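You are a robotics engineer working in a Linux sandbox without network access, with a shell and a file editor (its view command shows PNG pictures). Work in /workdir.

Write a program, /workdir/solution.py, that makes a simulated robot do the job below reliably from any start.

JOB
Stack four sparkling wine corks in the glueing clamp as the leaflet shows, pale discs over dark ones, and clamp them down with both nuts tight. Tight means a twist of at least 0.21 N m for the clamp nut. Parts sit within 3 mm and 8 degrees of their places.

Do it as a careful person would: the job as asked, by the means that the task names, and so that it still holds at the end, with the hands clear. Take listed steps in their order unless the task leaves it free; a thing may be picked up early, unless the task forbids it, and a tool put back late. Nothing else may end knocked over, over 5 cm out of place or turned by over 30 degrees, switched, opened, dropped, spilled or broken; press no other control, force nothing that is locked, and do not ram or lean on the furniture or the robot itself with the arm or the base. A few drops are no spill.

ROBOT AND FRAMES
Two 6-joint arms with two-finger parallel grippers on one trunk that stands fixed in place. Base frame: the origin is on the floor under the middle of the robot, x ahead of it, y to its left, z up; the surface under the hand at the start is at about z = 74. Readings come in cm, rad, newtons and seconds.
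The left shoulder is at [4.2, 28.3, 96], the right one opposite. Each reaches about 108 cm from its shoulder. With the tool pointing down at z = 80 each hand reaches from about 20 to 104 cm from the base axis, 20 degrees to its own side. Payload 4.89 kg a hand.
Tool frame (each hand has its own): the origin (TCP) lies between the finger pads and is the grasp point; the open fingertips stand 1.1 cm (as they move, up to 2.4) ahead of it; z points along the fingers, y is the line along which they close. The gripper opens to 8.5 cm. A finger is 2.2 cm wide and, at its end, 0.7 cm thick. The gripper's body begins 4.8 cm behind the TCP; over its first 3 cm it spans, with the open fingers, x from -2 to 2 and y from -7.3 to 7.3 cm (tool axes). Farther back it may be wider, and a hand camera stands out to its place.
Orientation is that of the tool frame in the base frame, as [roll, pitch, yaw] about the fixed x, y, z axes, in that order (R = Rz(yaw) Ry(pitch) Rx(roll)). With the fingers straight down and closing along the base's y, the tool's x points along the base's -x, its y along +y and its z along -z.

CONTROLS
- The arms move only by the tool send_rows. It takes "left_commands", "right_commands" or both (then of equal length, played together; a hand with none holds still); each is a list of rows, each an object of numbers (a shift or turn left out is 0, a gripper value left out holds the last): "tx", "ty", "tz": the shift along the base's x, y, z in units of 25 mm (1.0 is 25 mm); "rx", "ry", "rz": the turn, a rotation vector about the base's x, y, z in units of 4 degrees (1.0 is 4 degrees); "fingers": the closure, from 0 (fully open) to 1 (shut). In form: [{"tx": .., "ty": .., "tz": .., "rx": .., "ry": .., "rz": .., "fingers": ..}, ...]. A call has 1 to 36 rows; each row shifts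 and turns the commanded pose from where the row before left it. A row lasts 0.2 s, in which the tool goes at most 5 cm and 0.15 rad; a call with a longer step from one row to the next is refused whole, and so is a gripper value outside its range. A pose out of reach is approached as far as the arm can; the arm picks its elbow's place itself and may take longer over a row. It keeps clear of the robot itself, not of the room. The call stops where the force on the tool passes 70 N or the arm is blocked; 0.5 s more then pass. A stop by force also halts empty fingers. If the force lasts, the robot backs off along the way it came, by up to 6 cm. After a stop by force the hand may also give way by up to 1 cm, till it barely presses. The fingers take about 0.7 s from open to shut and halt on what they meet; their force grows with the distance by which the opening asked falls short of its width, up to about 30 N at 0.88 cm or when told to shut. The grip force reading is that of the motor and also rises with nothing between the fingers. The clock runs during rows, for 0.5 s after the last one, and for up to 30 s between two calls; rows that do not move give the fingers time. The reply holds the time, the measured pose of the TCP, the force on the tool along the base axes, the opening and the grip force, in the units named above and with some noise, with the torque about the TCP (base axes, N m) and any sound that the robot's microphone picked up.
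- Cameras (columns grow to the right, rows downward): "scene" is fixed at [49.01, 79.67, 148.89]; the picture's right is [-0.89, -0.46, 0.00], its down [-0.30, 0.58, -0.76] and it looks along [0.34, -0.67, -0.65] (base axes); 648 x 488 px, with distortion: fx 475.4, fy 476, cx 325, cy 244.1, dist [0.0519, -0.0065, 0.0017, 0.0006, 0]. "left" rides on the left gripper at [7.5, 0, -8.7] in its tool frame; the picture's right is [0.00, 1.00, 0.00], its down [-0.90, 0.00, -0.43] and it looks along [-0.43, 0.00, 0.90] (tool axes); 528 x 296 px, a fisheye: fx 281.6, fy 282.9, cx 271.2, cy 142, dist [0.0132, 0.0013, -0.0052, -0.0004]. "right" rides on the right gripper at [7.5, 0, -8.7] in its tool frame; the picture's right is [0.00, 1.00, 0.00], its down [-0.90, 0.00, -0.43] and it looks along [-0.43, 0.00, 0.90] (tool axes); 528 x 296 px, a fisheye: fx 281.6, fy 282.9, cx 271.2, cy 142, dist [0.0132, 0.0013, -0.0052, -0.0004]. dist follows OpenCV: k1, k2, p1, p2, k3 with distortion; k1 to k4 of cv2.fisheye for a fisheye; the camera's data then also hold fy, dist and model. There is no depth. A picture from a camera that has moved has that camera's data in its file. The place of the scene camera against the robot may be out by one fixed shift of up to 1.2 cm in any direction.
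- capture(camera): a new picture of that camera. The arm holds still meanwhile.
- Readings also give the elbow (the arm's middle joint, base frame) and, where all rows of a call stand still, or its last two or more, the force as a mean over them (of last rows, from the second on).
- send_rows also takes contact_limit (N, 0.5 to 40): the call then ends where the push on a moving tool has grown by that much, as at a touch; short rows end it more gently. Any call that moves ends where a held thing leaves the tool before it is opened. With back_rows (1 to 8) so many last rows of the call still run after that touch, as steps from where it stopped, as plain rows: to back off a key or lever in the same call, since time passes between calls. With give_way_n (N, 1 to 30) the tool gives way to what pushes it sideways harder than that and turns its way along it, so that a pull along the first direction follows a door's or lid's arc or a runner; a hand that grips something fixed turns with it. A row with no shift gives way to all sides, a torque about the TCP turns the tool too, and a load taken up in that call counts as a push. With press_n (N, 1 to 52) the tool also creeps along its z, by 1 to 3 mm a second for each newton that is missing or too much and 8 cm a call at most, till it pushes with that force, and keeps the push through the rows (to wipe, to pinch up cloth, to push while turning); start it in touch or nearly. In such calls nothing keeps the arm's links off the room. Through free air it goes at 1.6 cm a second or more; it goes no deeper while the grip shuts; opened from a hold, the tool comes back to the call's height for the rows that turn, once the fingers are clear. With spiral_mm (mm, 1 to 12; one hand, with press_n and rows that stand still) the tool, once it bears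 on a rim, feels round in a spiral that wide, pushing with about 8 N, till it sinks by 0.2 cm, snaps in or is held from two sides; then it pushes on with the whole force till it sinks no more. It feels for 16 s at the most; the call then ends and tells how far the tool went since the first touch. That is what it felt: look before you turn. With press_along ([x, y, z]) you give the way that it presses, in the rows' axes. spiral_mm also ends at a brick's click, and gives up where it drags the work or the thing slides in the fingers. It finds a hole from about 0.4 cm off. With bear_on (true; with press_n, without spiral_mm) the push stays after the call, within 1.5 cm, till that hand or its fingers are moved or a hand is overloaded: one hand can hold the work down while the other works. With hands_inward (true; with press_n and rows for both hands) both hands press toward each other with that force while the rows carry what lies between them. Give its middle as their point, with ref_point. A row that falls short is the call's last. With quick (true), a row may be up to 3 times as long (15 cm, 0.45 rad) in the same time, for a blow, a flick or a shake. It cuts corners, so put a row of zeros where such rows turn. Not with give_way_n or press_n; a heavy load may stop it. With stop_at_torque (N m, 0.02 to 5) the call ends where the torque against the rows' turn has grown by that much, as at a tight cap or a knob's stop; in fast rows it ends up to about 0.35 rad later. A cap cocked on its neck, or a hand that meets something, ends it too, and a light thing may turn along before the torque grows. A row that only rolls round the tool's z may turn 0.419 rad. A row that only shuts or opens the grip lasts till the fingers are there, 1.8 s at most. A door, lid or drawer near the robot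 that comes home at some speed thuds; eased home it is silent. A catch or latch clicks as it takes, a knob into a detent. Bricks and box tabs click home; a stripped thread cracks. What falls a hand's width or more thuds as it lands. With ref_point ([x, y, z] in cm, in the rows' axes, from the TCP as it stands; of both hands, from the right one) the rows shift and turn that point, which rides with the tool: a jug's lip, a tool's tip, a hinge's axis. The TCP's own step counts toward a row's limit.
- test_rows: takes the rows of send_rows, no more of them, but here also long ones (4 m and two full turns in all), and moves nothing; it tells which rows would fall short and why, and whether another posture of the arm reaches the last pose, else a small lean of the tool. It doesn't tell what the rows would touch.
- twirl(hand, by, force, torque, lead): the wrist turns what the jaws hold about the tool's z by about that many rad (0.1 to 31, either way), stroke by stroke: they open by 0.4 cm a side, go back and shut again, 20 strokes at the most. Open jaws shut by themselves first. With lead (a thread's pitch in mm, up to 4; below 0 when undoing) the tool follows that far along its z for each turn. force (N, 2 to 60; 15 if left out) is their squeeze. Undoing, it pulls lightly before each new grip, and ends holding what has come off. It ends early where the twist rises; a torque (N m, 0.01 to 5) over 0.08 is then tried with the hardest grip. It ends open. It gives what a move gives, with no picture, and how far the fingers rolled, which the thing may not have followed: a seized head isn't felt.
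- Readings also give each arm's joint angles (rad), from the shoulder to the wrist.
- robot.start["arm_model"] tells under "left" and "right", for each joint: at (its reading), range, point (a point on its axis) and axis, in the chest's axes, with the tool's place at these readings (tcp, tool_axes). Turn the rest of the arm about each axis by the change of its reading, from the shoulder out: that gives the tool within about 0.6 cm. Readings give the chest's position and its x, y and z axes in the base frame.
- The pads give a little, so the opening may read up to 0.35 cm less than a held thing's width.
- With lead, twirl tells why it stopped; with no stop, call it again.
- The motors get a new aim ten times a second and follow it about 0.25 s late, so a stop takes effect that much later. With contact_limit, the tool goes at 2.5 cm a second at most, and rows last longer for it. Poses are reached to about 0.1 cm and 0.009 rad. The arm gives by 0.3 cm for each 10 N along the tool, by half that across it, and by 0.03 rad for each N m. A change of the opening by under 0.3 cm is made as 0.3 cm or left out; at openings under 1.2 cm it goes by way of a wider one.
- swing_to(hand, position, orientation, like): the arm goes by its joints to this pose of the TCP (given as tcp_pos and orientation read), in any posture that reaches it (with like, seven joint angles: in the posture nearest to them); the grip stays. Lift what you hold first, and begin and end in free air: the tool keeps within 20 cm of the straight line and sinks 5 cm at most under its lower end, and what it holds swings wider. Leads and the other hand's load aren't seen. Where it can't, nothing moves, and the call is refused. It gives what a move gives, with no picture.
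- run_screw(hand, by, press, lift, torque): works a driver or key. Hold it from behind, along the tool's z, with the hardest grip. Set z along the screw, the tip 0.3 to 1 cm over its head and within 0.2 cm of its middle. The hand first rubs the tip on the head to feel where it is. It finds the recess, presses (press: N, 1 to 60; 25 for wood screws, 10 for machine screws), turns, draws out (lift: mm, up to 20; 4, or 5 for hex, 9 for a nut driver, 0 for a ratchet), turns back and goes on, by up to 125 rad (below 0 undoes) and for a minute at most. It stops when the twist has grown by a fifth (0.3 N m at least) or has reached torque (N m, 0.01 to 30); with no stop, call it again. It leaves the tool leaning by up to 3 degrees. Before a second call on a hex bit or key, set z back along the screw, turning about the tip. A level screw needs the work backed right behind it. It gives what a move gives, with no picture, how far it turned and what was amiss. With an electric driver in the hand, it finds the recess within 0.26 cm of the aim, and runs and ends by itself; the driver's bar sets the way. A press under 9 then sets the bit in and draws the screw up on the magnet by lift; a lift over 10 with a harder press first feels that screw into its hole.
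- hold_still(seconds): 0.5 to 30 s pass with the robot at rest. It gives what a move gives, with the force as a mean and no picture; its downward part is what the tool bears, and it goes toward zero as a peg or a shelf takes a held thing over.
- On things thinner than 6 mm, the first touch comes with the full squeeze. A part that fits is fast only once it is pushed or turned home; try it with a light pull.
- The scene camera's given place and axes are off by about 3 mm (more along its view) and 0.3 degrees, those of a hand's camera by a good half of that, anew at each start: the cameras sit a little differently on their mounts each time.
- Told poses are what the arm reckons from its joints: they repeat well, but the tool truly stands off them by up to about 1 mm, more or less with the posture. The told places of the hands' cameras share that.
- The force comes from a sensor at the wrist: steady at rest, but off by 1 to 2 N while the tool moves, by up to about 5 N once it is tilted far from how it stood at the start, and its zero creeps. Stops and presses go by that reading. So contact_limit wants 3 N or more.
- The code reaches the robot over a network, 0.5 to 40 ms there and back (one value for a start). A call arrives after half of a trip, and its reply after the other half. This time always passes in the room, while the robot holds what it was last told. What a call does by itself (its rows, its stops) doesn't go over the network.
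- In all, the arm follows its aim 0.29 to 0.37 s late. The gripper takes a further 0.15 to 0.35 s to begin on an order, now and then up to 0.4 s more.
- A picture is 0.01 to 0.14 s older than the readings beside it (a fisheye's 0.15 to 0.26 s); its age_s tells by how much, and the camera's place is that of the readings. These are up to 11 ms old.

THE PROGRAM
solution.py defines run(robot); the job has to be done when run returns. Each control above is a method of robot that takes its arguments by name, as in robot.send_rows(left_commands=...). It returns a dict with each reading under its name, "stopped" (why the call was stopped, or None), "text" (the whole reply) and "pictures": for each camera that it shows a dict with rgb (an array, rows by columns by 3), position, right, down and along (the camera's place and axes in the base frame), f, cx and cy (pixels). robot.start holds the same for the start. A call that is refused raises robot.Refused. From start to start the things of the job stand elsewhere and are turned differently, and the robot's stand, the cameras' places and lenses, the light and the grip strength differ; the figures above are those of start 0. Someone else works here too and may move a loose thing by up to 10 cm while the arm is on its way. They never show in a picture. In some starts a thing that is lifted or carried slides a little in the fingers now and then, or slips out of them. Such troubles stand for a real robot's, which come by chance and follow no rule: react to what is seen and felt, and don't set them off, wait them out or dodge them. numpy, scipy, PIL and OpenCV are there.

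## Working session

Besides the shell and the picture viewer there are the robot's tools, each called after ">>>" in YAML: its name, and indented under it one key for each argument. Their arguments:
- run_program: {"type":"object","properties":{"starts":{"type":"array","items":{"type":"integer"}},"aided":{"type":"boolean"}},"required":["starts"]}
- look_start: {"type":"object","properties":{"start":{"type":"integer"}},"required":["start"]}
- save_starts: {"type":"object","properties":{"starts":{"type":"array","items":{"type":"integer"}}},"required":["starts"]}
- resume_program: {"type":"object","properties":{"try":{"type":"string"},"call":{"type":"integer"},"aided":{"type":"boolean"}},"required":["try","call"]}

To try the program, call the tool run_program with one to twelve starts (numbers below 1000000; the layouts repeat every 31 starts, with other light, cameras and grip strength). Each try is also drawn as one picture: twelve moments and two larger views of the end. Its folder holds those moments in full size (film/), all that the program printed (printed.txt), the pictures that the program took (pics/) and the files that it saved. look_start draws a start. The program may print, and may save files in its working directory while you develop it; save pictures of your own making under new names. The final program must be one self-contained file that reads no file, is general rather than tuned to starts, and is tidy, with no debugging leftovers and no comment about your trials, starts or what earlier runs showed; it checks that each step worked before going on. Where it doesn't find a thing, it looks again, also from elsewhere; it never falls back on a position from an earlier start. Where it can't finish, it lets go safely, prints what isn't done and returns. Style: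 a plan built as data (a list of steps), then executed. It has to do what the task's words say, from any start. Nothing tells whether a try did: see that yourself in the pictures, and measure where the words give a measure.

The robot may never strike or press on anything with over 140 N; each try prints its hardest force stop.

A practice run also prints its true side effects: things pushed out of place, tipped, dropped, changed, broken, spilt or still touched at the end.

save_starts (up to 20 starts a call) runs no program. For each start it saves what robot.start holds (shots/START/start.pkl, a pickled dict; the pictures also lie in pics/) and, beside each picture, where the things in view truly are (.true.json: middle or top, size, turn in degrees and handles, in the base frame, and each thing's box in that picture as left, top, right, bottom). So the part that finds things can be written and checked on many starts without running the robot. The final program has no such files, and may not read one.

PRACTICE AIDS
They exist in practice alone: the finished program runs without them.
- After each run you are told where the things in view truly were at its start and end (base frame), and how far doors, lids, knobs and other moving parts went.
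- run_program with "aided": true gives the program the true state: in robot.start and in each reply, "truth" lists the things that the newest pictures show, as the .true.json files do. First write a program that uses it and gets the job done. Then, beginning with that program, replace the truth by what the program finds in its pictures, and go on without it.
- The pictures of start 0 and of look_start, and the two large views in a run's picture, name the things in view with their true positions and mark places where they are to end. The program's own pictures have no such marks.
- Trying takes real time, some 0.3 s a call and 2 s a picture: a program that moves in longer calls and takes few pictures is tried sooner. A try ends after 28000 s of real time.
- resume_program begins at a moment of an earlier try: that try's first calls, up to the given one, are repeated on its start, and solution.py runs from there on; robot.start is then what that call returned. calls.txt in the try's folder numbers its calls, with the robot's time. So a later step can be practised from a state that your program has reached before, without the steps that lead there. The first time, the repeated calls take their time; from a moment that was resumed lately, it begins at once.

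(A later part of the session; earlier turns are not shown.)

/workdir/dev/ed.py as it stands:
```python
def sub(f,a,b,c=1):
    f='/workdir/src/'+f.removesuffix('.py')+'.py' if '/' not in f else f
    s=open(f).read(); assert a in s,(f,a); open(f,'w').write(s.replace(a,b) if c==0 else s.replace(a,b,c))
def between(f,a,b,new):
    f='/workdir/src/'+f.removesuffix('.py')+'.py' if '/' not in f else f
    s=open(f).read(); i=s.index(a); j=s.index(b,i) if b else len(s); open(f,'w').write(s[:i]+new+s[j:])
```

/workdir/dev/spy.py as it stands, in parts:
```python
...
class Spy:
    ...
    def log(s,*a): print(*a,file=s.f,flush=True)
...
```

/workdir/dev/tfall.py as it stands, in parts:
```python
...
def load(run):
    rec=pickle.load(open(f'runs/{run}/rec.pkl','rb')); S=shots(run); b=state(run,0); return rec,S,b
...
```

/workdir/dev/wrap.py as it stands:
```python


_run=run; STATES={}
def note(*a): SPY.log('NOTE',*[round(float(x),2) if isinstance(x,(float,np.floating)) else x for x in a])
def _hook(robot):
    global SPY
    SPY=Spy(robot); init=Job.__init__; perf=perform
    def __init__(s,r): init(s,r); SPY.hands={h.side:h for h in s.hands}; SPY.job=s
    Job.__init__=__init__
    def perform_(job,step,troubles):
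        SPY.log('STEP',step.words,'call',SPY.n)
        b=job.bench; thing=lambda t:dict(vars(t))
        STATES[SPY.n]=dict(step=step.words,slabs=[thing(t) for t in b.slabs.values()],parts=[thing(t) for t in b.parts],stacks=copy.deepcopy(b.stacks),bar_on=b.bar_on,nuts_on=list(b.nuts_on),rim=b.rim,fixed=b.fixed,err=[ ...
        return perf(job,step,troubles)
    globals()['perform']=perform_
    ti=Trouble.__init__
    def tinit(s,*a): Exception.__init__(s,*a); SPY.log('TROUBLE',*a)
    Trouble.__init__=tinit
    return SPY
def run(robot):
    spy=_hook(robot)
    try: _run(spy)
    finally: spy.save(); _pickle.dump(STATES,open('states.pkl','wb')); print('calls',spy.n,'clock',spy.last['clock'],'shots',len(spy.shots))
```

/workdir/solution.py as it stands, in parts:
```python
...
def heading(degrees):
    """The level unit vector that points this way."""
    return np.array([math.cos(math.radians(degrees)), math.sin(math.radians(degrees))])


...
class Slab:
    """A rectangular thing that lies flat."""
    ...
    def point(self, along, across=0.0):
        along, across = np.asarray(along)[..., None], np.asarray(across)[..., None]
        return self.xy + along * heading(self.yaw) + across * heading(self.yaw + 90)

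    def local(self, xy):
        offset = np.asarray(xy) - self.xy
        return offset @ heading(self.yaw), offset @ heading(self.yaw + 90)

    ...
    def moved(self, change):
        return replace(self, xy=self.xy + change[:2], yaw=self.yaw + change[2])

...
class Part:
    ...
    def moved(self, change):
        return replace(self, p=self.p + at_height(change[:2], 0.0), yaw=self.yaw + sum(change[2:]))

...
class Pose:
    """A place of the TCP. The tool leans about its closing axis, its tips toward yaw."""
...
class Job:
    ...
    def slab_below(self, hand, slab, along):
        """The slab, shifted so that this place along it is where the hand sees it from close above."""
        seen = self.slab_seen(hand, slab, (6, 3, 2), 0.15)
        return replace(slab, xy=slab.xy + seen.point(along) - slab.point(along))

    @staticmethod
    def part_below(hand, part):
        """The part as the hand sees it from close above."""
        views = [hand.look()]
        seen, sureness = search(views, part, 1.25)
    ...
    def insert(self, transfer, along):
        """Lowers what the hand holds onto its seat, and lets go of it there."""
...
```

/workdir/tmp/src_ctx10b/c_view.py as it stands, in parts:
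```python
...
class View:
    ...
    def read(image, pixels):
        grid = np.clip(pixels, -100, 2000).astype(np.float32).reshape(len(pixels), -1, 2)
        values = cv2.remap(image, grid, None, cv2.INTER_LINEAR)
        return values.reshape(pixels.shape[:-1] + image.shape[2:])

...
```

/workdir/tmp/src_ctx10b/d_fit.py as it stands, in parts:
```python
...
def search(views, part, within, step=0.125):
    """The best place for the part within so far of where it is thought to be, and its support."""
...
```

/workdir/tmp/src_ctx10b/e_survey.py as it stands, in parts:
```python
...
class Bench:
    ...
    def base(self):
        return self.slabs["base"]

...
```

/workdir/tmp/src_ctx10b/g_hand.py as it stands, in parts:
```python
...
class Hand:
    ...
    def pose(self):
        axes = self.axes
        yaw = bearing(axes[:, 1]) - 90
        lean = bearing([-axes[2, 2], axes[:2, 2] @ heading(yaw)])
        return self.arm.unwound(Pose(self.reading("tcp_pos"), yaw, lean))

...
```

```bash
cd /workdir && cat > dev/tbias.py <<'EOF'
"""bias of the base estimates (side look, close look) and of the picks against the truth of the layout"""
import sys,re,glob,json,numpy as np,collections
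def truth(n):
    out=[]
    for f in glob.glob(f'/workdir/shots/{n%31}/pics/*.true.json'):
        t=json.load(open(f)); out+=t['things'] if isinstance(t,dict) else t
    return out
H=lambda a:np.array([np.cos(np.radians(a)),np.sin(np.radians(a))])
B=collections.defaultdict(list); S=[]
for pre in sys.argv[1:]:
  for f in sorted(glob.glob(f'/workdir/runs/{pre}*/log.txt')):
    txt=open(f).read()
    if 'base move' in txt: continue
    n=int(re.search(r'start(\d+)',f)[1]); T=truth(n); base=next(t for t in T if t['name']=='clamp base'); c=np.array(base['centre'][:2])
    L=txt.split('\n'); pose=None; step=''
    for i,l in enumerate(L):
        if l.startswith('STEP'): step=l
        m=re.search(r'#(\d+) t\S+ (\w) .*?\[(.*?)\] y(\S+) l(\S+) F\[',l)
        if m and 'press_along' not in l: pose=(m[2],np.array(eval(m[3])),float(m[4]),float(m[5]))
        m=re.match(r'NOTE slab base (\d) (\S+) \[(.*?)\] (\S+) \[',l)
        if m:
            xy=np.array(m[3].split(),float); e=xy-c
            if np.linalg.norm(e)>1: continue
            if m[1]=='1':
                u=H(float(m[4])); S.append((e@u,e@H(float(m[4])+90)))
            elif 'hover' in L[i-1] and 'nut' not in step:
                h=H(pose[2]); ahead=(c-pose[1][:2])@h
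                B[round(pose[3]/10)*10,int(np.sign(ahead))].append((e@h,e@H(pose[2]+90)))
S=np.array(S); print('side look: along, across',S.mean(0).round(2),S.std(0).round(2),len(S))
for k in sorted(B):
    d=np.array(B[k]); print('lean, middle ahead',k,len(d),d.mean(0).round(2),d.std(0).round(2))
EOF
python3 dev/tbias.py 034 042 027 029 030 032
```

```text
side look: along, across [ 0.03 -0.14] [0.09 0.11] 328
lean, middle ahead (-30, -1) 2 [-0.02 -0.04] [0.02 0.16]
lean, middle ahead (-30, 1) 2 [-0.08  0.09] [0.13 0.09]
lean, middle ahead (-20, -1) 9 [-0.06 -0.05] [0.07 0.09]
lean, middle ahead (-20, 1) 4 [-0.06  0.04] [0.08 0.11]
lean, middle ahead (-10, -1) 15 [-0.07 -0.02] [0.09 0.1 ]
lean, middle ahead (-10, 1) 11 [-0.01  0.01] [0.07 0.11]
lean, middle ahead (0, -1) 151 [0.01 0.02] [0.1  0.09]
lean, middle ahead (0, 1) 225 [0.02 0.01] [0.09 0.09]
lean, middle ahead (10, -1) 24 [-0.01 -0.02] [0.09 0.09]
lean, middle ahead (10, 1) 84 [ 0.05 -0.01] [0.11 0.09]
lean, middle ahead (20, -1) 12 [0.02 0.08] [0.13 0.13]
lean, middle ahead (20, 1) 19 [0.15 0.01] [0.24 0.09]
lean, middle ahead (30, -1) 8 [0.29 0.05] [0.18 0.12]
lean, middle ahead (30, 1) 13 [ 0.   -0.04] [0.09 0.05]
lean, middle ahead (40, 1) 2 [ 0.1  -0.07] [0.01 0.01]
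```

```bash
cd /workdir && cat > dev/tbias2.py <<'EOF'
"""close-look correction along the heading (relative to the side look), all runs, with the spiral's answer"""
import sys,re,glob,json,numpy as np,collections
H=lambda a:np.array([np.cos(np.radians(a)),np.sin(np.radians(a))])
R=[]
for pre in sys.argv[1:]:
  for f in sorted(glob.glob(f'/workdir/runs/{pre}*/log.txt')):
    L=open(f).read().split('\n'); pose=None; step=''
    for i,l in enumerate(L):
        if l.startswith('STEP'): step=l
        m=re.search(r'#(\d+) t\S+ (\w) .*?\[(.*?)\] y(\S+) l(\S+) F\[',l)
        if m and 'press_along' not in l: pose=(m[2],np.array(eval(m[3])),float(m[4]),float(m[5]))
        m=re.match(r'NOTE slab base 2 (\S+) \[(.*?)\] (\S+) \[(.*?)\]',l)
        if m and 'hover' in L[i-1] and 'feel<insert' in L[i+1]:
            xy=np.array(m[2].split(),float); d=np.array(m[4].split(),float); h=H(pose[2]); g=H(pose[2]+90)
            p=np.array(eval(re.search(r'\[(.*?)\] y',L[i+1])[1])); sp=None
            if 'work_in' in L[i+2]:
                q=np.array(eval(re.search(r'\[(.*?)\] y',L[i+2].split('spiral_mm')[1])[1])); sp=(q-p)[:2]
            kind=next(k for k in('body','dark','pale','pad','bar','nut') if k in step.replace('on the pads',''))
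            R.append((f.split('/')[-2],int(re.search(r'shot (\d+)',L[i-1])[1]),kind,round(pose[3]),round((xy-pose[1][:2])@h),d@h,d@g,None if sp is None else sp@h,None if sp is None else sp@g))
if __name__=='__main__':
    T=collections.defaultdict(list)
    for r in R:
        if r[2]!='nut': T[round(r[3]/10)*10,r[4]].append(r)
    for lean in sorted({k[0] for k in T}):
        rs=[r for k in T if k[0]==lean for r in T[k]]
        c=np.array([r[5] for r in rs]); s=[(r[5],r[7]) for r in rs if r[7] is not None]; s=np.array(s).reshape(-1,2)
        ca=np.array([r[6] for r in rs]); sa=np.array([(r[6],r[8]) for r in rs if r[7] is not None]).reshape(-1,2)
        fitl=lambda s:np.round(np.polyfit(s[:,0],s[:,1],1),2) if len(s)>4 else ''
        print('lean',lean,'n',len(rs),'corr along %.2f+-%.2f'%(c.mean(),c.std()),'spiral',len(s),'slope,offset',fitl(s),'| across %.2f+-%.2f'%(ca.mean(),ca.std()),fitl(sa))
    for r in R:
        if abs(r[5])>0.3: print(*[round(x,2) if isinstance(x,float) else x for x in r])
EOF
python3 dev/tbias2.py 034 042 027 029 030 032
```

```text
lean -30 n 4 corr along -0.01+-0.04 spiral 0 slope,offset  | across -0.14+-0.12 
lean -20 n 18 corr along -0.01+-0.02 spiral 1 slope,offset  | across -0.20+-0.12 
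lean -10 n 34 corr along -0.00+-0.01 spiral 4 slope,offset  | across -0.09+-0.18 
lean 0 n 547 corr along 0.01+-0.05 spiral 62 slope,offset [-0.71  0.  ] | across 0.03+-0.16 [ 0.18 -0.01]
lean 10 n 207 corr along 0.03+-0.08 spiral 19 slope,offset [-0.69 -0.01] | across 0.04+-0.21 [ 0.25 -0.02]
lean 20 n 108 corr along 0.13+-0.15 spiral 25 slope,offset [-1.07  0.07] | across 0.03+-0.21 [ 0.15 -0.02]
lean 30 n 48 corr along 0.12+-0.15 spiral 9 slope,offset [-1.03  0.07] | across 0.05+-0.23 [-0.08 -0.02]
lean 40 n 4 corr along 0.04+-0.07 spiral 1 slope,offset  | across 0.15+-0.23 
034_start101 61 nut 0 0 -0.36 0.04 None None
034_start106 60 nut 41 -1 0.37 -0.12 -0.28 -0.09
034_start107 27 dark 20 4 0.5 -0.26 -0.44 0.02
034_start109 54 dark 20 4 0.44 -0.14 -0.43 -0.04
034_start109 56 dark 20 4 0.33 0.25 -0.29 0.04
034_start109 64 pale 20 4 0.37 0.27 -0.33 0.15
034_start111 65 pad 0 8 -0.34 0.42 0.22 -0.08
042_start1022 56 pad 34 -1 0.35 -0.26 -0.22 -0.01
042_start1047 41 dark 20 4 0.42 -0.12 -0.46 0.01
042_start1047 43 dark 20 4 0.46 0.31 -0.24 0.04
042_start1047 58 pad 34 -1 0.37 0.33 -0.16 0.04
042_start1054 45 pad 34 -1 0.35 0.19 -0.22 0.19
042_start1071 27 dark 20 4 0.39 -0.13 -0.32 -0.08
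042_start1071 42 dark 20 4 0.37 -0.17 -0.35 -0.09
042_start1071 49 pale 0 8 -0.32 -0.22 0.15 0.02
042_start1072 51 pad 0 8 -0.35 0.17 0.39 -0.0
042_start1078 50 dark 20 4 0.35 -0.13 -0.36 -0.16
042_start1078 68 pad 34 -1 0.35 0.26 0.11 -0.06
042_start1085 45 pad 34 -1 0.36 0.1 -0.82 -0.26
042_start117 39 dark 20 4 0.32 -0.1 -0.32 -0.02
042_start117 72 pad 34 -1 0.38 0.49 -0.47 -0.08
042_start117 105 nut 20 2 0.33 0.3 -0.17 -0.18
027_start44 70 nut 41 0 0.37 0.01 None None
027_start47 55 dark 20 4 0.32 0.24 None None
027_start47 81 nut 20 2 0.36 0.27 None None
027_start48 27 dark 20 4 0.42 -0.16 None None
027_start55 227 pad 34 -1 0.37 0.31 None None
027_start56 50 body 10 9 0.31 0.31 None None
027_start56 57 dark 20 4 0.32 0.31 None None
027_start56 63 pale 10 3 0.3 -0.13 None None
027_start57 68 pale 27 -7 0.31 -0.15 None None
029_start39 85 dark 20 4 0.34 -0.13 None None
029_start55 64 dark 20 4 0.33 0.3 None None
029_start55 94 pad 34 -1 0.31 0.39 None None
029_start58 59 dark 20 4 0.34 0.25 None None
030_start62 57 pad 34 -7 0.31 0.16 None None
030_start69 39 dark 20 4 0.34 -0.06 None None
030_start88 157 nut 10 0 -0.33 -0.08 None None
032_start75 38 pale 10 3 0.34 0.33 None None
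032_start88 88 pad 34 -1 0.42 0.35 None None
```

```bash
cd /workdir && cat > dev/tbias3.py <<'EOF'
import sys,re,glob,json,numpy as np,collections
H=lambda a:np.array([np.cos(np.radians(a)),np.sin(np.radians(a))])
for want in ('lay the bar','set a nut'):
 rows=[]
 for pre in sys.argv[1:]:
  for f in sorted(glob.glob(f'/workdir/runs/{pre}*/log.txt')):
    L=open(f).read().split('\n'); pose=None; step=''; C={}
    for i,l in enumerate(L):
        if l.startswith('STEP'): step=l
        if want not in step: continue
        m=re.search(r'#(\d+) t\S+ (\w) .*?\[(.*?)\] y(\S+) l(\S+) F\[',l)
        if m and 'press_along' not in l: pose=(m[2],np.array(eval(m[3])),float(m[4]),float(m[5]))
        m=re.match(r'NOTE slab (\w+) 2 (\S+) \[(.*?)\] (\S+) \[(.*?)\]',l)
        if m:
            d=np.array(m[5].split(),float); u=H(float(m[4])); u=u*np.sign(u@H(pose[2])); C[m[1]]=(d@u,u,u@H(pose[2]))
        if 'feel<insert' in l:
            sp=None
            if 'work_in' in L[i+1]:
                q=np.array(eval(re.search(r'\[(.*?)\] y',L[i+1].split('spiral_mm')[1])[1])); sp=(q-pose[1])[:2]@C['base'][1]
            rows.append((f.split('/')[-2],round(pose[3]),round(C['base'][2],2),round(C['base'][0],2),round(C['bar'][0],2) if 'bar' in C else None,None if sp is None else round(sp,2)))
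 print(want,': run lean cos base-corr bar-corr spiral')
 for r in sorted(rows,key=lambda r:r[1:3]):
    if r[0][:3] in('034','042') and (r[5] is not None or abs(r[3])>0.15 or abs(r[4] or 0)>0.15): print(*r)
EOF
python3 dev/tbias3.py 034 042
```

```text
lay the bar : run lean cos base-corr bar-corr spiral
034_start102 0 1.0 0.1 -0.0 -0.01
034_start111 0 1.0 0.17 -0.0 -0.2
042_start1082 0 1.0 0.19 0.0 -0.15
042_start1078 10 1.0 0.17 -0.13 -0.27
042_start117 10 1.0 0.18 -0.13 -0.21
034_start109 20 1.0 0.23 -0.11 -0.31
042_start1022 27 1.0 0.21 0.03 -0.35
034_start107 34 1.0 0.38 0.06 -0.27
set a nut : run lean cos base-corr bar-corr spiral
042_start1054 0 0.02 0.18 None None
034_start109 0 0.05 0.18 None None
042_start115 0 0.05 -0.16 None None
042_start115 0 0.05 0.03 None -0.12
034_start107 0 0.15 0.48 None -0.2
034_start106 0 0.18 -0.18 None None
042_start1071 0 0.37 -0.12 None 0.07
042_start1047 0 0.44 0.19 None None
042_start1078 0 0.44 0.27 None None
034_start100 0 0.72 -0.34 None 0.29
034_start108 0 0.94 0.11 None 0.01
042_start1054 0 0.95 0.23 None 0.03
034_start100 0 0.99 0.18 None None
034_start107 10 0.2 -0.31 None 0.13
034_start104 10 0.78 0.17 None None
034_start101 20 0.0 0.09 None -0.05
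042_start117 20 0.09 0.33 None -0.2
042_start1047 20 0.11 0.32 None -0.18
042_start1078 20 0.11 0.28 None -0.06
034_start109 20 0.46 -0.16 None -0.05
042_start1071 20 0.85 0.17 None None
034_start106 41 0.18 0.18 None 0.04
```

```bash
cd /workdir && cp -r src tmp/src_ctx11a && python3 - <<'EOF'
import sys; sys.path.insert(0,'dev')
from ed import *
sub('i_job','''        """The slab, shifted so that this place along it is where the hand sees it from close above."""
        seen = self.slab_seen(hand, slab, (6, 3, 2), 0.15)
        return replace(slab, xy=slab.xy + seen.point(along) - slab.point(along))
''','''        """The slab, shifted so that this place along it is where the hand sees it from close above.

        Its ends show poorly from there, and tell nothing where the hand faces one of them.
        """
        ahead, aside = slab.local(self.slab_seen(hand, slab, (6, 3, 2), 0.15).point(along))
        trust = 0.5 * abs(heading(hand.pose.yaw - slab.yaw)[1])
        return replace(slab, xy=slab.point(trust * (ahead - along), aside))
''')
EOF
sh dev/build.sh dev/spy.py dev/wrap.py && python3 -m pyflakes solution.py | head; cat dev/build.sh; python3 - <<'EOF'
import numpy as np, importlib.util
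s=importlib.util.spec_from_file_location('s','/workdir/solution.py'); m=importlib.util.module_from_spec(s); import sys; sys.modules['s']=m; s.loader.exec_module(m)
b=m.Slab('base',np.array([80.,10.]),80.); seen=b.moved(np.array([.2,.3,.5]))
class J(m.Job):
    def __init__(s): pass
    def slab_seen(s,*a): return seen
class Hd: pass
for yaw in (80,170):
    h=Hd(); h.pose=m.Pose(np.zeros(3),yaw); r=J().slab_below(h,b,8.4); print(r.xy.shape,b.local(r.point(8.4)),b.local(seen.point(8.4)))
EOF
```

```text
#!/bin/sh
# no arguments: the final file (note() lines stripped); else src + the dev files given
cd /workdir && python3 - "$@" <<'P'
import sys,glob,re,ast
s='\n\n\n'.join(open(f).read().strip('\n') for f in sorted(glob.glob('src/*.py')))+'\n'
if len(sys.argv)==1: s=re.sub(r'^ +note\(.*\n','',s,flags=re.M)
s+=''.join(open(f).read() for f in sys.argv[1:])
ast.parse(s); open('solution.py','w').write(s)
P
(2,) (np.float64(8.400000000000002), np.float64(-0.07156419911602949)) (np.float64(8.729852115176087), np.float64(-0.07156419911602616))
(2,) (np.float64(8.56492605758804), np.float64(-0.07156419911602832)) (np.float64(8.729852115176087), np.float64(-0.07156419911602616))
python3.13: No module named pyflakes
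```

>>> run_program:
  starts: [124,135,137,138,140,141,142,143,147,148,153,154]
  aided: false

```text
start 124: the program ran to its end; ended at 1144 s after 407 calls; force stops 0; side effects: none; picture: runs/043_start124/film.png
truly, at the start (base frame, cm): clamp base middle [77.8, 15.3, 79.5], turned 89.0 degrees; cork body middle [84.0, 43.1, 76.2], turned -91.0 degrees; dark cork disc middle [75.9, -13.7, 76.1], turned -75.0 degrees; pale cork disc middle [69.8, -15.3, 76.1], turned -75.0 degrees; press pad middle [93.6, -15.2, 75.2], turned 124.0 degrees; cork body middle [84.2, 50.3, 76.2], turned -91.0 degrees; dark cork disc middle [77.4, -19.1, 76.1], turned -75.0 degrees; pale cork disc middle [71.2, -20.7, 76.1], turned -75.0 degrees; press pad middle [78.5, -43.7, 75.2], turned -112.0 degrees; cork body middle [77.2, 43.3, 76.2], turned -91.0 degrees; dark cork disc middle [78.8, -24.5, 76.1], turned -75.0 degrees; pale cork disc middle [72.6, -26.2, 76.1], turned -75.0 degrees; press pad middle [90.5, 8.1, 75.2], turned 135.0 degrees; cork body middle [77.4, 50.5, 76.2], turned -91.0 degrees; dark cork disc middle [80.2, -29.9, 76.1], turned -75.0 degrees; pale cork disc middle [74.0, -31.6, 76.1], turned -75.0 degrees
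truly, at the end (base frame, cm): clamp base middle [77.8, 15.3, 79.5], turned 88.0 degrees; cork body middle [77.6, 6.9, 77.2], turned -91.0 degrees; dark cork disc middle [78.0, 23.7, 79.3], turned -75.0 degrees; pale cork disc middle [78.1, 23.7, 79.9], turned -76.0 degrees; press pad middle [77.8, 12.5, 81.4], turned 141.0 degrees; cork body middle [77.9, 18.1, 77.2], turned -93.0 degrees; dark cork disc middle [77.9, 18.1, 79.3], turned -116.0 degrees; pale cork disc middle [78.0, 18.1, 79.9], turned -74.0 degrees; press pad middle [77.9, 18.1, 81.4], turned 44.0 degrees; cork body middle [77.7, 12.5, 77.2], turned -93.0 degrees; dark cork disc middle [77.8, 12.5, 79.3], turned -74.0 degrees; pale cork disc middle [77.7, 6.9, 79.9], turned -75.0 degrees; press pad middle [78.1, 23.6, 81.4], turned 123.0 degrees; cork body middle [78.0, 23.7, 77.2], turned -92.0 degrees; dark cork disc middle [77.6, 6.9, 79.3], turned -76.0 degrees; pale cork disc middle [77.8, 12.5, 79.9], turned 33.0 degrees
Done: four corks are stacked and both nuts are tight.
calls 407 clock 1144.1 shots 79

start 135: the program ran to its end; ended at 1500 s after 483 calls; force stops 0; side effects: none; picture: runs/043_start135/film.png
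truly, at the start (base frame, cm): clamp base middle [81.8, 9.9, 79.5], turned -89.0 degrees; cork body middle [86.9, 39.7, 76.2], turned -86.0 degrees; dark cork disc middle [80.9, -12.8, 76.1], turned -104.0 degrees; pale cork disc middle [74.7, -11.3, 76.1], turned -104.0 degrees; press pad middle [100.4, 3.7, 75.2], turned 123.0 degrees; cork body middle [86.4, 46.9, 76.2], turned -86.0 degrees; dark cork disc middle [79.6, -18.3, 76.1], turned -104.0 degrees; pale cork disc middle [73.3, -16.7, 76.1], turned -104.0 degrees; press pad middle [94.6, -20.7, 75.2], turned 65.0 degrees; cork body middle [80.1, 39.3, 76.2], turned -86.0 degrees; dark cork disc middle [78.2, -23.7, 76.1], turned -104.0 degrees; pale cork disc middle [72.0, -22.2, 76.1], turned -104.0 degrees; press pad middle [99.9, 12.0, 75.2], turned -40.0 degrees; cork body middle [79.6, 46.5, 76.2], turned -86.0 degrees; dark cork disc middle [76.9, -29.1, 76.1], turned -104.0 degrees; pale cork disc middle [70.7, -27.6, 76.1], turned -104.0 degrees
truly, at the end (base frame, cm): clamp base middle [81.8, 9.9, 79.5], turned -89.0 degrees; cork body middle [81.8, 7.1, 77.2], turned -87.0 degrees; dark cork disc middle [81.6, 18.3, 79.3], turned -125.0 degrees; pale cork disc middle [81.6, 18.3, 79.9], turned -106.0 degrees; press pad middle [81.7, 12.7, 81.4], turned 73.0 degrees; cork body middle [81.6, 18.3, 77.2], turned -85.0 degrees; dark cork disc middle [81.7, 12.7, 79.3], turned -105.0 degrees; pale cork disc middle [81.7, 12.7, 79.9], turned -106.0 degrees; press pad middle [81.8, 7.1, 81.4], turned 86.0 degrees; cork body middle [81.9, 1.5, 77.2], turned -86.0 degrees; dark cork disc middle [81.8, 7.1, 79.3], turned -106.0 degrees; pale cork disc middle [81.9, 7.1, 79.9], turned -106.0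 degrees; press pad middle [81.6, 18.3, 81.4], turned -109.0 degrees; cork body middle [81.7, 12.7, 77.2], turned -86.0 degrees; dark cork disc middle [81.9, 1.5, 79.3], turned -106.0 degrees; pale cork disc middle [81.9, 1.5, 79.9], turned -106.0 degrees
Done: four corks are stacked and both nuts are tight.
calls 483 clock 1500.2 shots 92

start 137: the program ran to its end; ended at 1217 s after 419 calls; force stops 0; side effects: none; picture: runs/043_start137/film.png
truly, at the start (base frame, cm): clamp base middle [83.0, 10.0, 79.5], turned -90.0 degrees; cork body middle [91.2, 38.8, 76.2], turned -92.0 degrees; dark cork disc middle [72.5, -13.9, 76.1], turned -83.0 degrees; pale cork disc middle [66.1, -14.7, 76.1], turned -83.0 degrees; press pad middle [99.6, -26.2, 75.2], turned -64.0 degrees; cork body middle [91.4, 46.0, 76.2], turned -92.0 degrees; dark cork disc middle [73.2, -19.5, 76.1], turned -83.0 degrees; pale cork disc middle [66.8, -20.2, 76.1], turned -83.0 degrees; press pad middle [97.4, 0.6, 75.2], turned -130.0 degrees; cork body middle [84.4, 39.0, 76.2], turned -92.0 degrees; dark cork disc middle [73.9, -25.0, 76.1], turned -83.0 degrees; pale cork disc middle [67.5, -25.8, 76.1], turned -83.0 degrees; press pad middle [93.7, -19.1, 75.2], turned -79.0 degrees; cork body middle [84.6, 46.2, 76.2], turned -92.0 degrees; dark cork disc middle [74.6, -30.6, 76.1], turned -83.0 degrees; pale cork disc middle [68.2, -31.4, 76.1], turned -83.0 degrees
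truly, at the end (base frame, cm): clamp base middle [83.0, 10.0, 79.5], turned -90.0 degrees; cork body middle [83.0, 1.6, 77.2], turned -92.0 degrees; dark cork disc middle [83.0, 18.4, 79.3], turned -91.0 degrees; pale cork disc middle [83.0, 18.4, 79.9], turned -84.0 degrees; press pad middle [83.0, 12.8, 81.4], turned 6.0 degrees; cork body middle [83.0, 12.8, 77.2], turned -91.0 degrees; dark cork disc middle [83.0, 12.8, 79.3], turned -91.0 degrees; pale cork disc middle [83.0, 12.8, 79.9], turned -90.0 degrees; press pad middle [83.1, 18.4, 81.4], turned 180.0 degrees; cork body middle [83.1, 7.2, 77.2], turned -92.0 degrees; dark cork disc middle [83.0, 1.6, 79.3], turned -84.0 degrees; pale cork disc middle [83.1, 1.6, 79.9], turned -91.0 degrees; press pad middle [83.1, 7.2, 81.4], turned -69.0 degrees; cork body middle [83.0, 18.4, 77.2], turned -91.0 degrees; dark cork disc middle [83.0, 7.2, 79.3], turned 17.0 degrees; pale cork disc middle [83.0, 7.2, 79.9], turned 18.0 degrees
Done: four corks are stacked and both nuts are tight.
calls 419 clock 1216.6 shots 80

start 138: the program ran to its end; ended at 1224 s after 422 calls; force stops 0; side effects: none; picture: runs/043_start138/film.png
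truly, at the start (base frame, cm): clamp base middle [81.0, 14.3, 79.5], turned -79.0 degrees; cork body middle [87.2, 38.0, 76.2], turned -103.0 degrees; dark cork disc middle [80.2, -12.7, 76.1], turned -91.0 degrees; pale cork disc middle [73.8, -12.6, 76.1], turned -91.0 degrees; press pad middle [65.8, 1.7, 75.2], turned 115.0 degrees; cork body middle [88.8, 45.1, 76.2], turned -103.0 degrees; dark cork disc middle [80.1, -18.3, 76.1], turned -91.0 degrees; pale cork disc middle [73.7, -18.2, 76.1], turned -91.0 degrees; press pad middle [66.9, -11.6, 75.2], turned 76.0 degrees; cork body middle [80.6, 39.6, 76.2], turned -103.0 degrees; dark cork disc middle [80.0, -23.9, 76.1], turned -91.0 degrees; pale cork disc middle [73.6, -23.8, 76.1], turned -91.0 degrees; press pad middle [64.2, -24.7, 75.2], turned -114.0 degrees; cork body middle [82.2, 46.6, 76.2], turned -103.0 degrees; dark cork disc middle [79.9, -29.5, 76.1], turned -91.0 degrees; pale cork disc middle [73.5, -29.4, 76.1], turned -91.0 degrees
truly, at the end (base frame, cm): clamp base middle [81.0, 14.3, 79.5], turned -79.0 degrees; cork body middle [82.6, 6.1, 77.2], turned -102.0 degrees; dark cork disc middle [79.5, 22.6, 79.3], turned -91.0 degrees; pale cork disc middle [79.5, 22.6, 79.9], turned -90.0 degrees; press pad middle [79.5, 22.6, 81.4], turned 117.0 degrees; cork body middle [80.5, 17.1, 77.2], turned -102.0 degrees; dark cork disc middle [80.5, 17.1, 79.3], turned -90.0 degrees; pale cork disc middle [80.5, 17.1, 79.9], turned -91.0 degrees; press pad middle [81.6, 11.6, 81.3], turned 77.0 degrees; cork body middle [81.5, 11.6, 77.2], turned -104.0 degrees; dark cork disc middle [82.6, 6.1, 79.3], turned -91.0 degrees; pale cork disc middle [81.6, 11.6, 79.8], turned -118.0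 degrees; press pad middle [82.6, 6.1, 81.3], turned -113.0 degrees; cork body middle [79.5, 22.6, 77.2], turned -102.0 degrees; dark cork disc middle [81.5, 11.6, 79.3], turned -170.0 degrees; pale cork disc middle [82.6, 6.1, 79.8], turned -160.0 degrees
Done: four corks are stacked and both nuts are tight.
calls 422 clock 1224.0 shots 82

start 140: the program ran to its end; ended at 1494 s after 555 calls; force stops 0; side effects: none; picture: runs/043_start140/film.png
truly, at the start (base frame, cm): clamp base middle [96.9, 9.7, 79.5], turned 100.0 degrees; cork body middle [78.9, 38.7, 76.2], turned -74.0 degrees; dark cork disc middle [78.2, -13.6, 76.1], turned -81.0 degrees; pale cork disc middle [71.9, -14.6, 76.1], turned -81.0 degrees; press pad middle [78.7, 8.8, 75.2], turned -143.0 degrees; cork body middle [76.9, 45.6, 76.2], turned -74.0 degrees; dark cork disc middle [79.1, -19.1, 76.1], turned -81.0 degrees; pale cork disc middle [72.8, -20.1, 76.1], turned -81.0 degrees; press pad middle [91.4, -34.5, 75.2], turned 69.0 degrees; cork body middle [72.3, 36.9, 76.2], turned -74.0 degrees; dark cork disc middle [80.1, -24.6, 76.1], turned -81.0 degrees; pale cork disc middle [73.7, -25.7, 76.1], turned -81.0 degrees; press pad middle [92.4, -18.8, 75.2], turned -165.0 degrees; cork body middle [70.4, 43.8, 76.2], turned -74.0 degrees; dark cork disc middle [81.0, -30.1, 76.1], turned -81.0 degrees; pale cork disc middle [74.7, -31.2, 76.1], turned -81.0 degrees
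truly, at the end (base frame, cm): clamp base middle [89.4, 3.5, 79.5], turned 87.0 degrees; cork body middle [89.7, 11.9, 77.2], turned -76.0 degrees; dark cork disc middle [89.7, 11.9, 79.3], turned -82.0 degrees; pale cork disc middle [89.8, 11.9, 79.9], turned -83.0 degrees; press pad middle [89.7, 11.9, 81.4], turned -145.0 degrees; cork body middle [89.5, 6.3, 77.2], turned -59.0 degrees; dark cork disc middle [89.5, 6.3, 79.3], turned -92.0 degrees; pale cork disc middle [89.5, 6.3, 79.9], turned -82.0 degrees; press pad middle [89.3, 0.7, 81.3], turned -173.0 degrees; cork body middle [89.0, -4.9, 77.2], turned -76.0 degrees; dark cork disc middle [89.0, -4.9, 79.3], turned -83.0 degrees; pale cork disc middle [89.0, -4.9, 79.8], turned -82.0 degrees; press pad middle [89.0, -4.9, 81.3], turned -166.0 degrees; cork body middle [89.3, 0.7, 77.2], turned -76.0 degrees; dark cork disc middle [89.3, 0.7, 79.3], turned 8.0 degrees; pale cork disc middle [89.3, 0.7, 79.8], turned 17.0 degrees
bring the clamp within reach: the part slipped out of the fingers
put a body into cage 1: the body is not where it was
Done: four corks are stacked and both nuts are tight.
calls 555 clock 1494.3 shots 119

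start 141: the program ran to its end; ended at 1263 s after 432 calls; force stops 0; side effects: none; picture: runs/043_start141/film.png
truly, at the start (base frame, cm): clamp base middle [87.7, 3.6, 79.5], turned 88.0 degrees; cork body middle [75.4, 37.6, 76.2], turned -117.0 degrees; dark cork disc middle [78.0, -15.4, 76.1], turned -96.0 degrees; pale cork disc middle [71.6, -14.8, 76.1], turned -96.0 degrees; press pad middle [75.4, 9.8, 75.2], turned -28.0 degrees; cork body middle [78.6, 44.0, 76.2], turned -117.0 degrees; dark cork disc middle [77.4, -21.0, 76.1], turned -96.0 degrees; pale cork disc middle [71.0, -20.4, 76.1], turned -96.0 degrees; press pad middle [63.4, -23.4, 75.2], turned 100.0 degrees; cork body middle [69.3, 40.7, 76.2], turned -117.0 degrees; dark cork disc middle [76.9, -26.6, 76.1], turned -96.0 degrees; pale cork disc middle [70.5, -26.0, 76.1], turned -96.0 degrees; press pad middle [97.2, -1.3, 75.2], turned 144.0 degrees; cork body middle [72.6, 47.1, 76.2], turned -117.0 degrees; dark cork disc middle [76.3, -32.2, 76.1], turned -96.0 degrees; pale cork disc middle [70.0, -31.5, 76.1], turned -96.0 degrees
truly, at the end (base frame, cm): clamp base middle [87.7, 3.6, 79.5], turned 88.0 degrees; cork body middle [87.5, -4.8, 77.2], turned -119.0 degrees; dark cork disc middle [88.0, 12.0, 79.3], turned -108.0 degrees; pale cork disc middle [88.0, 12.0, 79.9], turned -94.0 degrees; press pad middle [88.0, 12.0, 81.4], turned -28.0 degrees; cork body middle [87.8, 6.4, 77.2], turned -119.0 degrees; dark cork disc middle [87.8, 6.4, 79.3], turned -108.0 degrees; pale cork disc middle [87.9, 6.4, 79.9], turned -95.0 degrees; press pad middle [87.9, 6.4, 81.3], turned 99.0 degrees; cork body middle [87.7, 0.8, 77.2], turned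 -118.0 degrees; dark cork disc middle [87.5, -4.8, 79.2], turned -97.0 degrees; pale cork disc middle [87.5, -4.8, 79.8], turned -95.0 degrees; press pad middle [87.7, 0.8, 81.3], turned -137.0 degrees; cork body middle [88.0, 12.0, 77.2], turned -118.0 degrees; dark cork disc middle [87.7, 0.8, 79.3], turned 22.0 degrees; pale cork disc middle [87.7, 0.8, 79.8], turned 16.0 degrees
Done: four corks are stacked and both nuts are tight.
calls 432 clock 1262.9 shots 82

start 142: the program ran to its end; ended at 1352 s after 485 calls; force stops 0; side effects: none; picture: runs/043_start142/film.png
truly, at the start (base frame, cm): clamp base middle [85.7, 9.8, 79.5], turned -124.0 degrees; cork body middle [80.0, 43.7, 76.2], turned -70.0 degrees; dark cork disc middle [73.7, -13.4, 76.1], turned -96.0 degrees; pale cork disc middle [67.3, -12.7, 76.1], turned -96.0 degrees; press pad middle [64.9, -39.5, 75.2], turned -146.0 degrees; cork body middle [77.5, 50.5, 76.2], turned -70.0 degrees; dark cork disc middle [73.1, -18.9, 76.1], turned -96.0 degrees; pale cork disc middle [66.8, -18.3, 76.1], turned -96.0 degrees; press pad middle [91.4, -15.0, 75.2], turned 62.0 degrees; cork body middle [73.6, 41.4, 76.2], turned -70.0 degrees; dark cork disc middle [72.6, -24.5, 76.1], turned -96.0 degrees; pale cork disc middle [66.2, -23.8, 76.1], turned -96.0 degrees; press pad middle [84.6, -15.7, 75.2], turned 66.0 degrees; cork body middle [71.1, 48.1, 76.2], turned -70.0 degrees; dark cork disc middle [72.0, -30.1, 76.1], turned -96.0 degrees; pale cork disc middle [65.6, -29.4, 76.1], turned -96.0 degrees
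truly, at the end (base frame, cm): clamp base middle [85.0, 10.1, 79.5], turned -123.0 degrees; cork body middle [83.4, 7.7, 77.2], turned -67.0 degrees; dark cork disc middle [89.6, 17.1, 79.3], turned -99.0 degrees; pale cork disc middle [89.6, 17.0, 79.9], turned -99.0 degrees; press pad middle [89.6, 17.1, 81.4], turned -35.0 degrees; cork body middle [89.6, 17.1, 77.2], turned -70.0 degrees; dark cork disc middle [86.5, 12.4, 79.3], turned -100.0 degrees; pale cork disc middle [86.5, 12.4, 79.9], turned -98.0 degrees; press pad middle [86.5, 12.4, 81.3], turned 58.0 degrees; cork body middle [86.5, 12.4, 77.2], turned -72.0 degrees; dark cork disc middle [83.4, 7.7, 79.3], turned -100.0 degrees; pale cork disc middle [83.4, 7.7, 79.8], turned -99.0 degrees; press pad middle [83.5, 7.7, 81.3], turned 63.0 degrees; cork body middle [80.4, 3.0, 77.2], turned -72.0 degrees; dark cork disc middle [80.4, 3.0, 79.3], turned -101.0 degrees; pale cork disc middle [80.4, 3.0, 79.8], turned -100.0 degrees
put a body into cage 2: the body is not where it was
Done: four corks are stacked and both nuts are tight.
calls 485 clock 1351.5 shots 97

start 143: the program ran to its end; ended at 1391 s after 494 calls; force stops 0; side effects: none; picture: runs/043_start143/film.png
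truly, at the start (base frame, cm): clamp base middle [92.3, 10.7, 79.5], turned -58.0 degrees; cork body middle [87.0, 42.4, 76.2], turned -71.0 degrees; dark cork disc middle [72.1, -14.3, 76.1], turned -75.0 degrees; pale cork disc middle [65.9, -15.9, 76.1], turned -75.0 degrees; press pad middle [77.4, 13.7, 75.2], turned 113.0 degrees; cork body middle [84.7, 49.3, 76.2], turned -71.0 degrees; dark cork disc middle [73.5, -19.7, 76.1], turned -75.0 degrees; pale cork disc middle [67.4, -21.3, 76.1], turned -75.0 degrees; press pad middle [91.8, -19.9, 75.2], turned -114.0 degrees; cork body middle [80.6, 40.3, 76.2], turned -71.0 degrees; dark cork disc middle [75.0, -25.1, 76.1], turned -75.0 degrees; pale cork disc middle [68.8, -26.8, 76.1], turned -75.0 degrees; press pad middle [96.7, -41.6, 75.2], turned -43.0 degrees; cork body middle [78.3, 47.1, 76.2], turned -71.0 degrees; dark cork disc middle [76.4, -30.5, 76.1], turned -75.0 degrees; pale cork disc middle [70.2, -32.2, 76.1], turned -75.0 degrees
truly, at the end (base frame, cm): clamp base middle [84.9, 7.8, 79.5], turned -79.0 degrees; cork body middle [85.4, 5.0, 77.2], turned -70.0 degrees; dark cork disc middle [83.4, 16.1, 79.3], turned -77.0 degrees; pale cork disc middle [83.4, 16.1, 79.9], turned -77.0 degrees; press pad middle [83.4, 16.1, 81.4], turned 113.0 degrees; cork body middle [83.4, 16.1, 77.2], turned -70.0 degrees; dark cork disc middle [84.4, 10.5, 79.3], turned -78.0 degrees; pale cork disc middle [84.4, 10.5, 79.8], turned -78.0 degrees; press pad middle [86.5, -0.4, 81.3], turned -113.0 degrees; cork body middle [86.5, -0.5, 77.2], turned -69.0 degrees; dark cork disc middle [86.4, -0.5, 79.3], turned -77.0 degrees; pale cork disc middle [85.4, 5.0, 79.8], turned -82.0 degrees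; press pad middle [84.5, 10.6, 81.3], turned 127.0 degrees; cork body middle [84.4, 10.5, 77.2], turned -71.0 degrees; dark cork disc middle [85.4, 5.0, 79.3], turned -166.0 degrees; pale cork disc middle [86.5, -0.5, 79.8], turned 176.0 degrees
Done: four corks are stacked and both nuts are tight.
calls 494 clock 1390.5 shots 98

start 147: the program ran to its end; ended at 1247 s after 455 calls; force stops 0; side effects: none; picture: runs/043_start147/film.png
truly, at the start (base frame, cm): clamp base middle [88.6, 14.1, 79.5], turned 142.0 degrees; cork body middle [83.4, 38.6, 76.2], turned -86.0 degrees; dark cork disc middle [79.3, -9.9, 76.1], turned -84.0 degrees; pale cork disc middle [72.9, -10.6, 76.1], turned -84.0 degrees; press pad middle [64.4, -21.7, 75.2], turned 172.0 degrees; cork body middle [82.9, 45.8, 76.2], turned -86.0 degrees; dark cork disc middle [79.9, -15.5, 76.1], turned -84.0 degrees; pale cork disc middle [73.5, -16.1, 76.1], turned -84.0 degrees; press pad middle [65.2, -32.6, 75.2], turned 171.0 degrees; cork body middle [76.6, 38.1, 76.2], turned -86.0 degrees; dark cork disc middle [80.4, -21.1, 76.1], turned -84.0 degrees; pale cork disc middle [74.1, -21.7, 76.1], turned -84.0 degrees; press pad middle [90.5, -21.0, 75.2], turned 178.0 degrees; cork body middle [76.1, 45.3, 76.2], turned -86.0 degrees; dark cork disc middle [81.0, -26.6, 76.1], turned -84.0 degrees; pale cork disc middle [74.6, -27.3, 76.1], turned -84.0 degrees
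truly, at the end (base frame, cm): clamp base middle [78.4, 17.1, 79.5], turned 142.0 degrees; cork body middle [85.1, 12.0, 77.2], turned -83.0 degrees; dark cork disc middle [71.8, 22.3, 79.3], turned -82.0 degrees; pale cork disc middle [71.8, 22.3, 79.9], turned -81.0 degrees; press pad middle [80.7, 15.5, 81.4], turned 174.0 degrees; cork body middle [80.6, 15.4, 77.2], turned -84.0 degrees; dark cork disc middle [76.2, 18.9, 79.3], turned -81.0 degrees; pale cork disc middle [76.2, 18.9, 79.9], turned -81.0 degrees; press pad middle [85.1, 12.0, 81.4], turned -177.0 degrees; cork body middle [76.2, 18.9, 77.2], turned -81.0 degrees; dark cork disc middle [80.6, 15.5, 79.3], turned -82.0 degrees; pale cork disc middle [80.7, 15.5, 79.9], turned -82.0 degrees; press pad middle [71.8, 22.3, 81.3], turned 179.0 degrees; cork body middle [71.8, 22.3, 77.2], turned -84.0 degrees; dark cork disc middle [85.1, 12.0, 79.3], turned -82.0 degrees; pale cork disc middle [85.1, 12.0, 79.9], turned -82.0 degrees
Done: four corks are stacked and both nuts are tight.
calls 455 clock 1246.9 shots 94

start 148: the program ran to its end; ended at 1248 s after 447 calls; force stops 0; side effects: none; picture: runs/043_start148/film.png
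truly, at the start (base frame, cm): clamp base middle [94.3, 8.4, 79.5], turned -75.0 degrees; cork body middle [89.1, 42.5, 76.2], turned -122.0 degrees; dark cork disc middle [80.5, -19.1, 76.1], turned -119.0 degrees; pale cork disc middle [74.9, -16.0, 76.1], turned -119.0 degrees; press pad middle [95.7, -20.5, 75.2], turned 47.0 degrees; cork body middle [92.9, 48.6, 76.2], turned -122.0 degrees; dark cork disc middle [77.8, -24.0, 76.1], turned -119.0 degrees; pale cork disc middle [72.2, -20.9, 76.1], turned -119.0 degrees; press pad middle [92.0, -43.7, 75.2], turned 107.0 degrees; cork body middle [83.3, 46.1, 76.2], turned -122.0 degrees; dark cork disc middle [75.1, -28.9, 76.1], turned -119.0 degrees; pale cork disc middle [69.5, -25.8, 76.1], turned -119.0 degrees; press pad middle [82.4, 0.2, 75.2], turned -175.0 degrees; cork body middle [87.1, 52.2, 76.2], turned -122.0 degrees; dark cork disc middle [72.4, -33.8, 76.1], turned -119.0 degrees; pale cork disc middle [66.8, -30.7, 76.1], turned -119.0 degrees
truly, at the end (base frame, cm): clamp base middle [87.8, 7.6, 79.5], turned -97.0 degrees; cork body middle [86.8, -0.8, 77.2], turned -118.0 degrees; dark cork disc middle [88.8, 15.9, 79.3], turned -25.0 degrees; pale cork disc middle [88.8, 15.9, 79.8], turned -114.0 degrees; press pad middle [87.5, 4.8, 81.4], turned 51.0 degrees; cork body middle [88.1, 10.4, 77.2], turned -119.0 degrees; dark cork disc middle [88.2, 10.3, 79.3], turned -154.0 degrees; pale cork disc middle [88.2, 10.4, 79.9], turned -114.0 degrees; press pad middle [88.1, 10.3, 81.3], turned -99.0 degrees; cork body middle [87.5, 4.8, 77.2], turned -117.0 degrees; dark cork disc middle [86.8, -0.8, 79.3], turned -58.0 degrees; pale cork disc middle [87.5, 4.8, 79.9], turned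 -134.0 degrees; press pad middle [88.8, 15.9, 81.3], turned -171.0 degrees; cork body middle [88.9, 15.9, 77.2], turned -118.0 degrees; dark cork disc middle [87.5, 4.8, 79.3], turned -5.0 degrees; pale cork disc middle [86.8, -0.8, 79.9], turned -36.0 degrees
Done: four corks are stacked and both nuts are tight.
calls 447 clock 1247.8 shots 90

start 153: the program ran to its end; ended at 1290 s after 496 calls; force stops 0; side effects: none; picture: runs/043_start153/film.png
truly, at the start (base frame, cm): clamp base middle [86.0, 20.4, 79.5], turned 170.0 degrees; cork body middle [75.3, 39.3, 76.2], turned -91.0 degrees; dark cork disc middle [80.7, -1.7, 76.1], turned -83.0 degrees; pale cork disc middle [74.4, -2.5, 76.1], turned -83.0 degrees; press pad middle [84.4, 7.2, 75.2], turned 166.0 degrees; cork body middle [75.4, 46.5, 76.2], turned -91.0 degrees; dark cork disc middle [81.4, -7.3, 76.1], turned -83.0 degrees; pale cork disc middle [75.1, -8.1, 76.1], turned -83.0 degrees; press pad middle [91.2, -0.4, 75.2], turned 162.0 degrees; cork body middle [68.5, 39.5, 76.2], turned -91.0 degrees; dark cork disc middle [82.1, -12.8, 76.1], turned -83.0 degrees; pale cork disc middle [75.7, -13.6, 76.1], turned -83.0 degrees; press pad middle [91.7, -27.1, 75.2], turned -125.0 degrees; cork body middle [68.6, 46.7, 76.2], turned -91.0 degrees; dark cork disc middle [82.8, -18.4, 76.1], turned -83.0 degrees; pale cork disc middle [76.4, -19.2, 76.1], turned -83.0 degrees
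truly, at the end (base frame, cm): clamp base middle [78.4, 21.9, 79.5], turned 170.0 degrees; cork body middle [86.7, 20.3, 77.2], turned -93.0 degrees; dark cork disc middle [75.7, 22.4, 79.3], turned -83.0 degrees; pale cork disc middle [70.2, 23.4, 79.8], turned -83.0 degrees; press pad middle [81.3, 21.3, 81.4], turned 166.0 degrees; cork body middle [75.7, 22.3, 77.2], turned -92.0 degrees; dark cork disc middle [81.2, 21.3, 79.3], turned -84.0 degrees; pale cork disc middle [75.7, 22.4, 79.9], turned -83.0 degrees; press pad middle [86.8, 20.3, 81.4], turned 171.0 degrees; cork body middle [81.2, 21.3, 77.2], turned -87.0 degrees; dark cork disc middle [86.7, 20.3, 79.3], turned -64.0 degrees; pale cork disc middle [81.2, 21.3, 79.9], turned -84.0 degrees; press pad middle [70.2, 23.4, 81.3], turned -124.0 degrees; cork body middle [70.2, 23.4, 77.2], turned -93.0 degrees; dark cork disc middle [70.2, 23.4, 79.3], turned -83.0 degrees; pale cork disc middle [86.7, 20.3, 79.9], turned -74.0 degrees
put a body into cage 2: the body is not where it was
Done: four corks are stacked and both nuts are tight.
calls 496 clock 1289.6 shots 106

start 154: the program ran to its end; ended at 1361 s after 512 calls; force stops 0; side effects: none; picture: runs/043_start154/film.png
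truly, at the start (base frame, cm): clamp base middle [84.9, 21.7, 79.5], turned 179.0 degrees; cork body middle [77.4, 39.9, 76.2], turned -96.0 degrees; dark cork disc middle [78.2, -13.6, 76.1], turned -90.0 degrees; pale cork disc middle [71.8, -13.6, 76.1], turned -90.0 degrees; press pad middle [69.1, -42.0, 75.2], turned -126.0 degrees; cork body middle [78.2, 47.1, 76.2], turned -96.0 degrees; dark cork disc middle [78.2, -19.2, 76.1], turned -90.0 degrees; pale cork disc middle [71.8, -19.2, 76.1], turned -90.0 degrees; press pad middle [81.5, -41.3, 75.2], turned 72.0 degrees; cork body middle [70.6, 40.7, 76.2], turned -96.0 degrees; dark cork disc middle [78.2, -24.8, 76.1], turned -90.0 degrees; pale cork disc middle [71.8, -24.8, 76.1], turned -90.0 degrees; press pad middle [66.7, -2.7, 75.2], turned 26.0 degrees; cork body middle [71.4, 47.8, 76.2], turned -96.0 degrees; dark cork disc middle [78.2, -30.4, 76.1], turned -90.0 degrees; pale cork disc middle [71.8, -30.4, 76.1], turned -90.0 degrees
truly, at the end (base frame, cm): clamp base middle [79.6, 22.3, 79.5], turned -177.0 degrees; cork body middle [82.4, 22.5, 77.2], turned -92.0 degrees; dark cork disc middle [87.9, 22.8, 79.3], turned -88.0 degrees; pale cork disc middle [88.0, 22.7, 79.9], turned -87.0 degrees; press pad middle [76.8, 22.2, 81.4], turned -53.0 degrees; cork body middle [88.0, 22.7, 77.2], turned -92.0 degrees; dark cork disc middle [82.4, 22.5, 79.3], turned -49.0 degrees; pale cork disc middle [82.4, 22.5, 79.9], turned -87.0 degrees; press pad middle [82.4, 22.5, 81.4], turned 125.0 degrees; cork body middle [71.2, 22.0, 77.2], turned -93.0 degrees; dark cork disc middle [71.2, 21.9, 79.3], turned -87.0 degrees; pale cork disc middle [76.8, 22.2, 79.9], turned -50.0 degrees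; press pad middle [87.9, 22.8, 81.4], turned 28.0 degrees; cork body middle [76.8, 22.2, 77.2], turned -93.0 degrees; dark cork disc middle [76.8, 22.2, 79.3], turned -69.0 degrees; pale cork disc middle [71.2, 22.0, 79.9], turned -88.0 degrees
put a dark disc into cage 3: the base is not where it was
Done: four corks are stacked and both nuts are tight.
calls 512 clock 1360.8 shots 107
```

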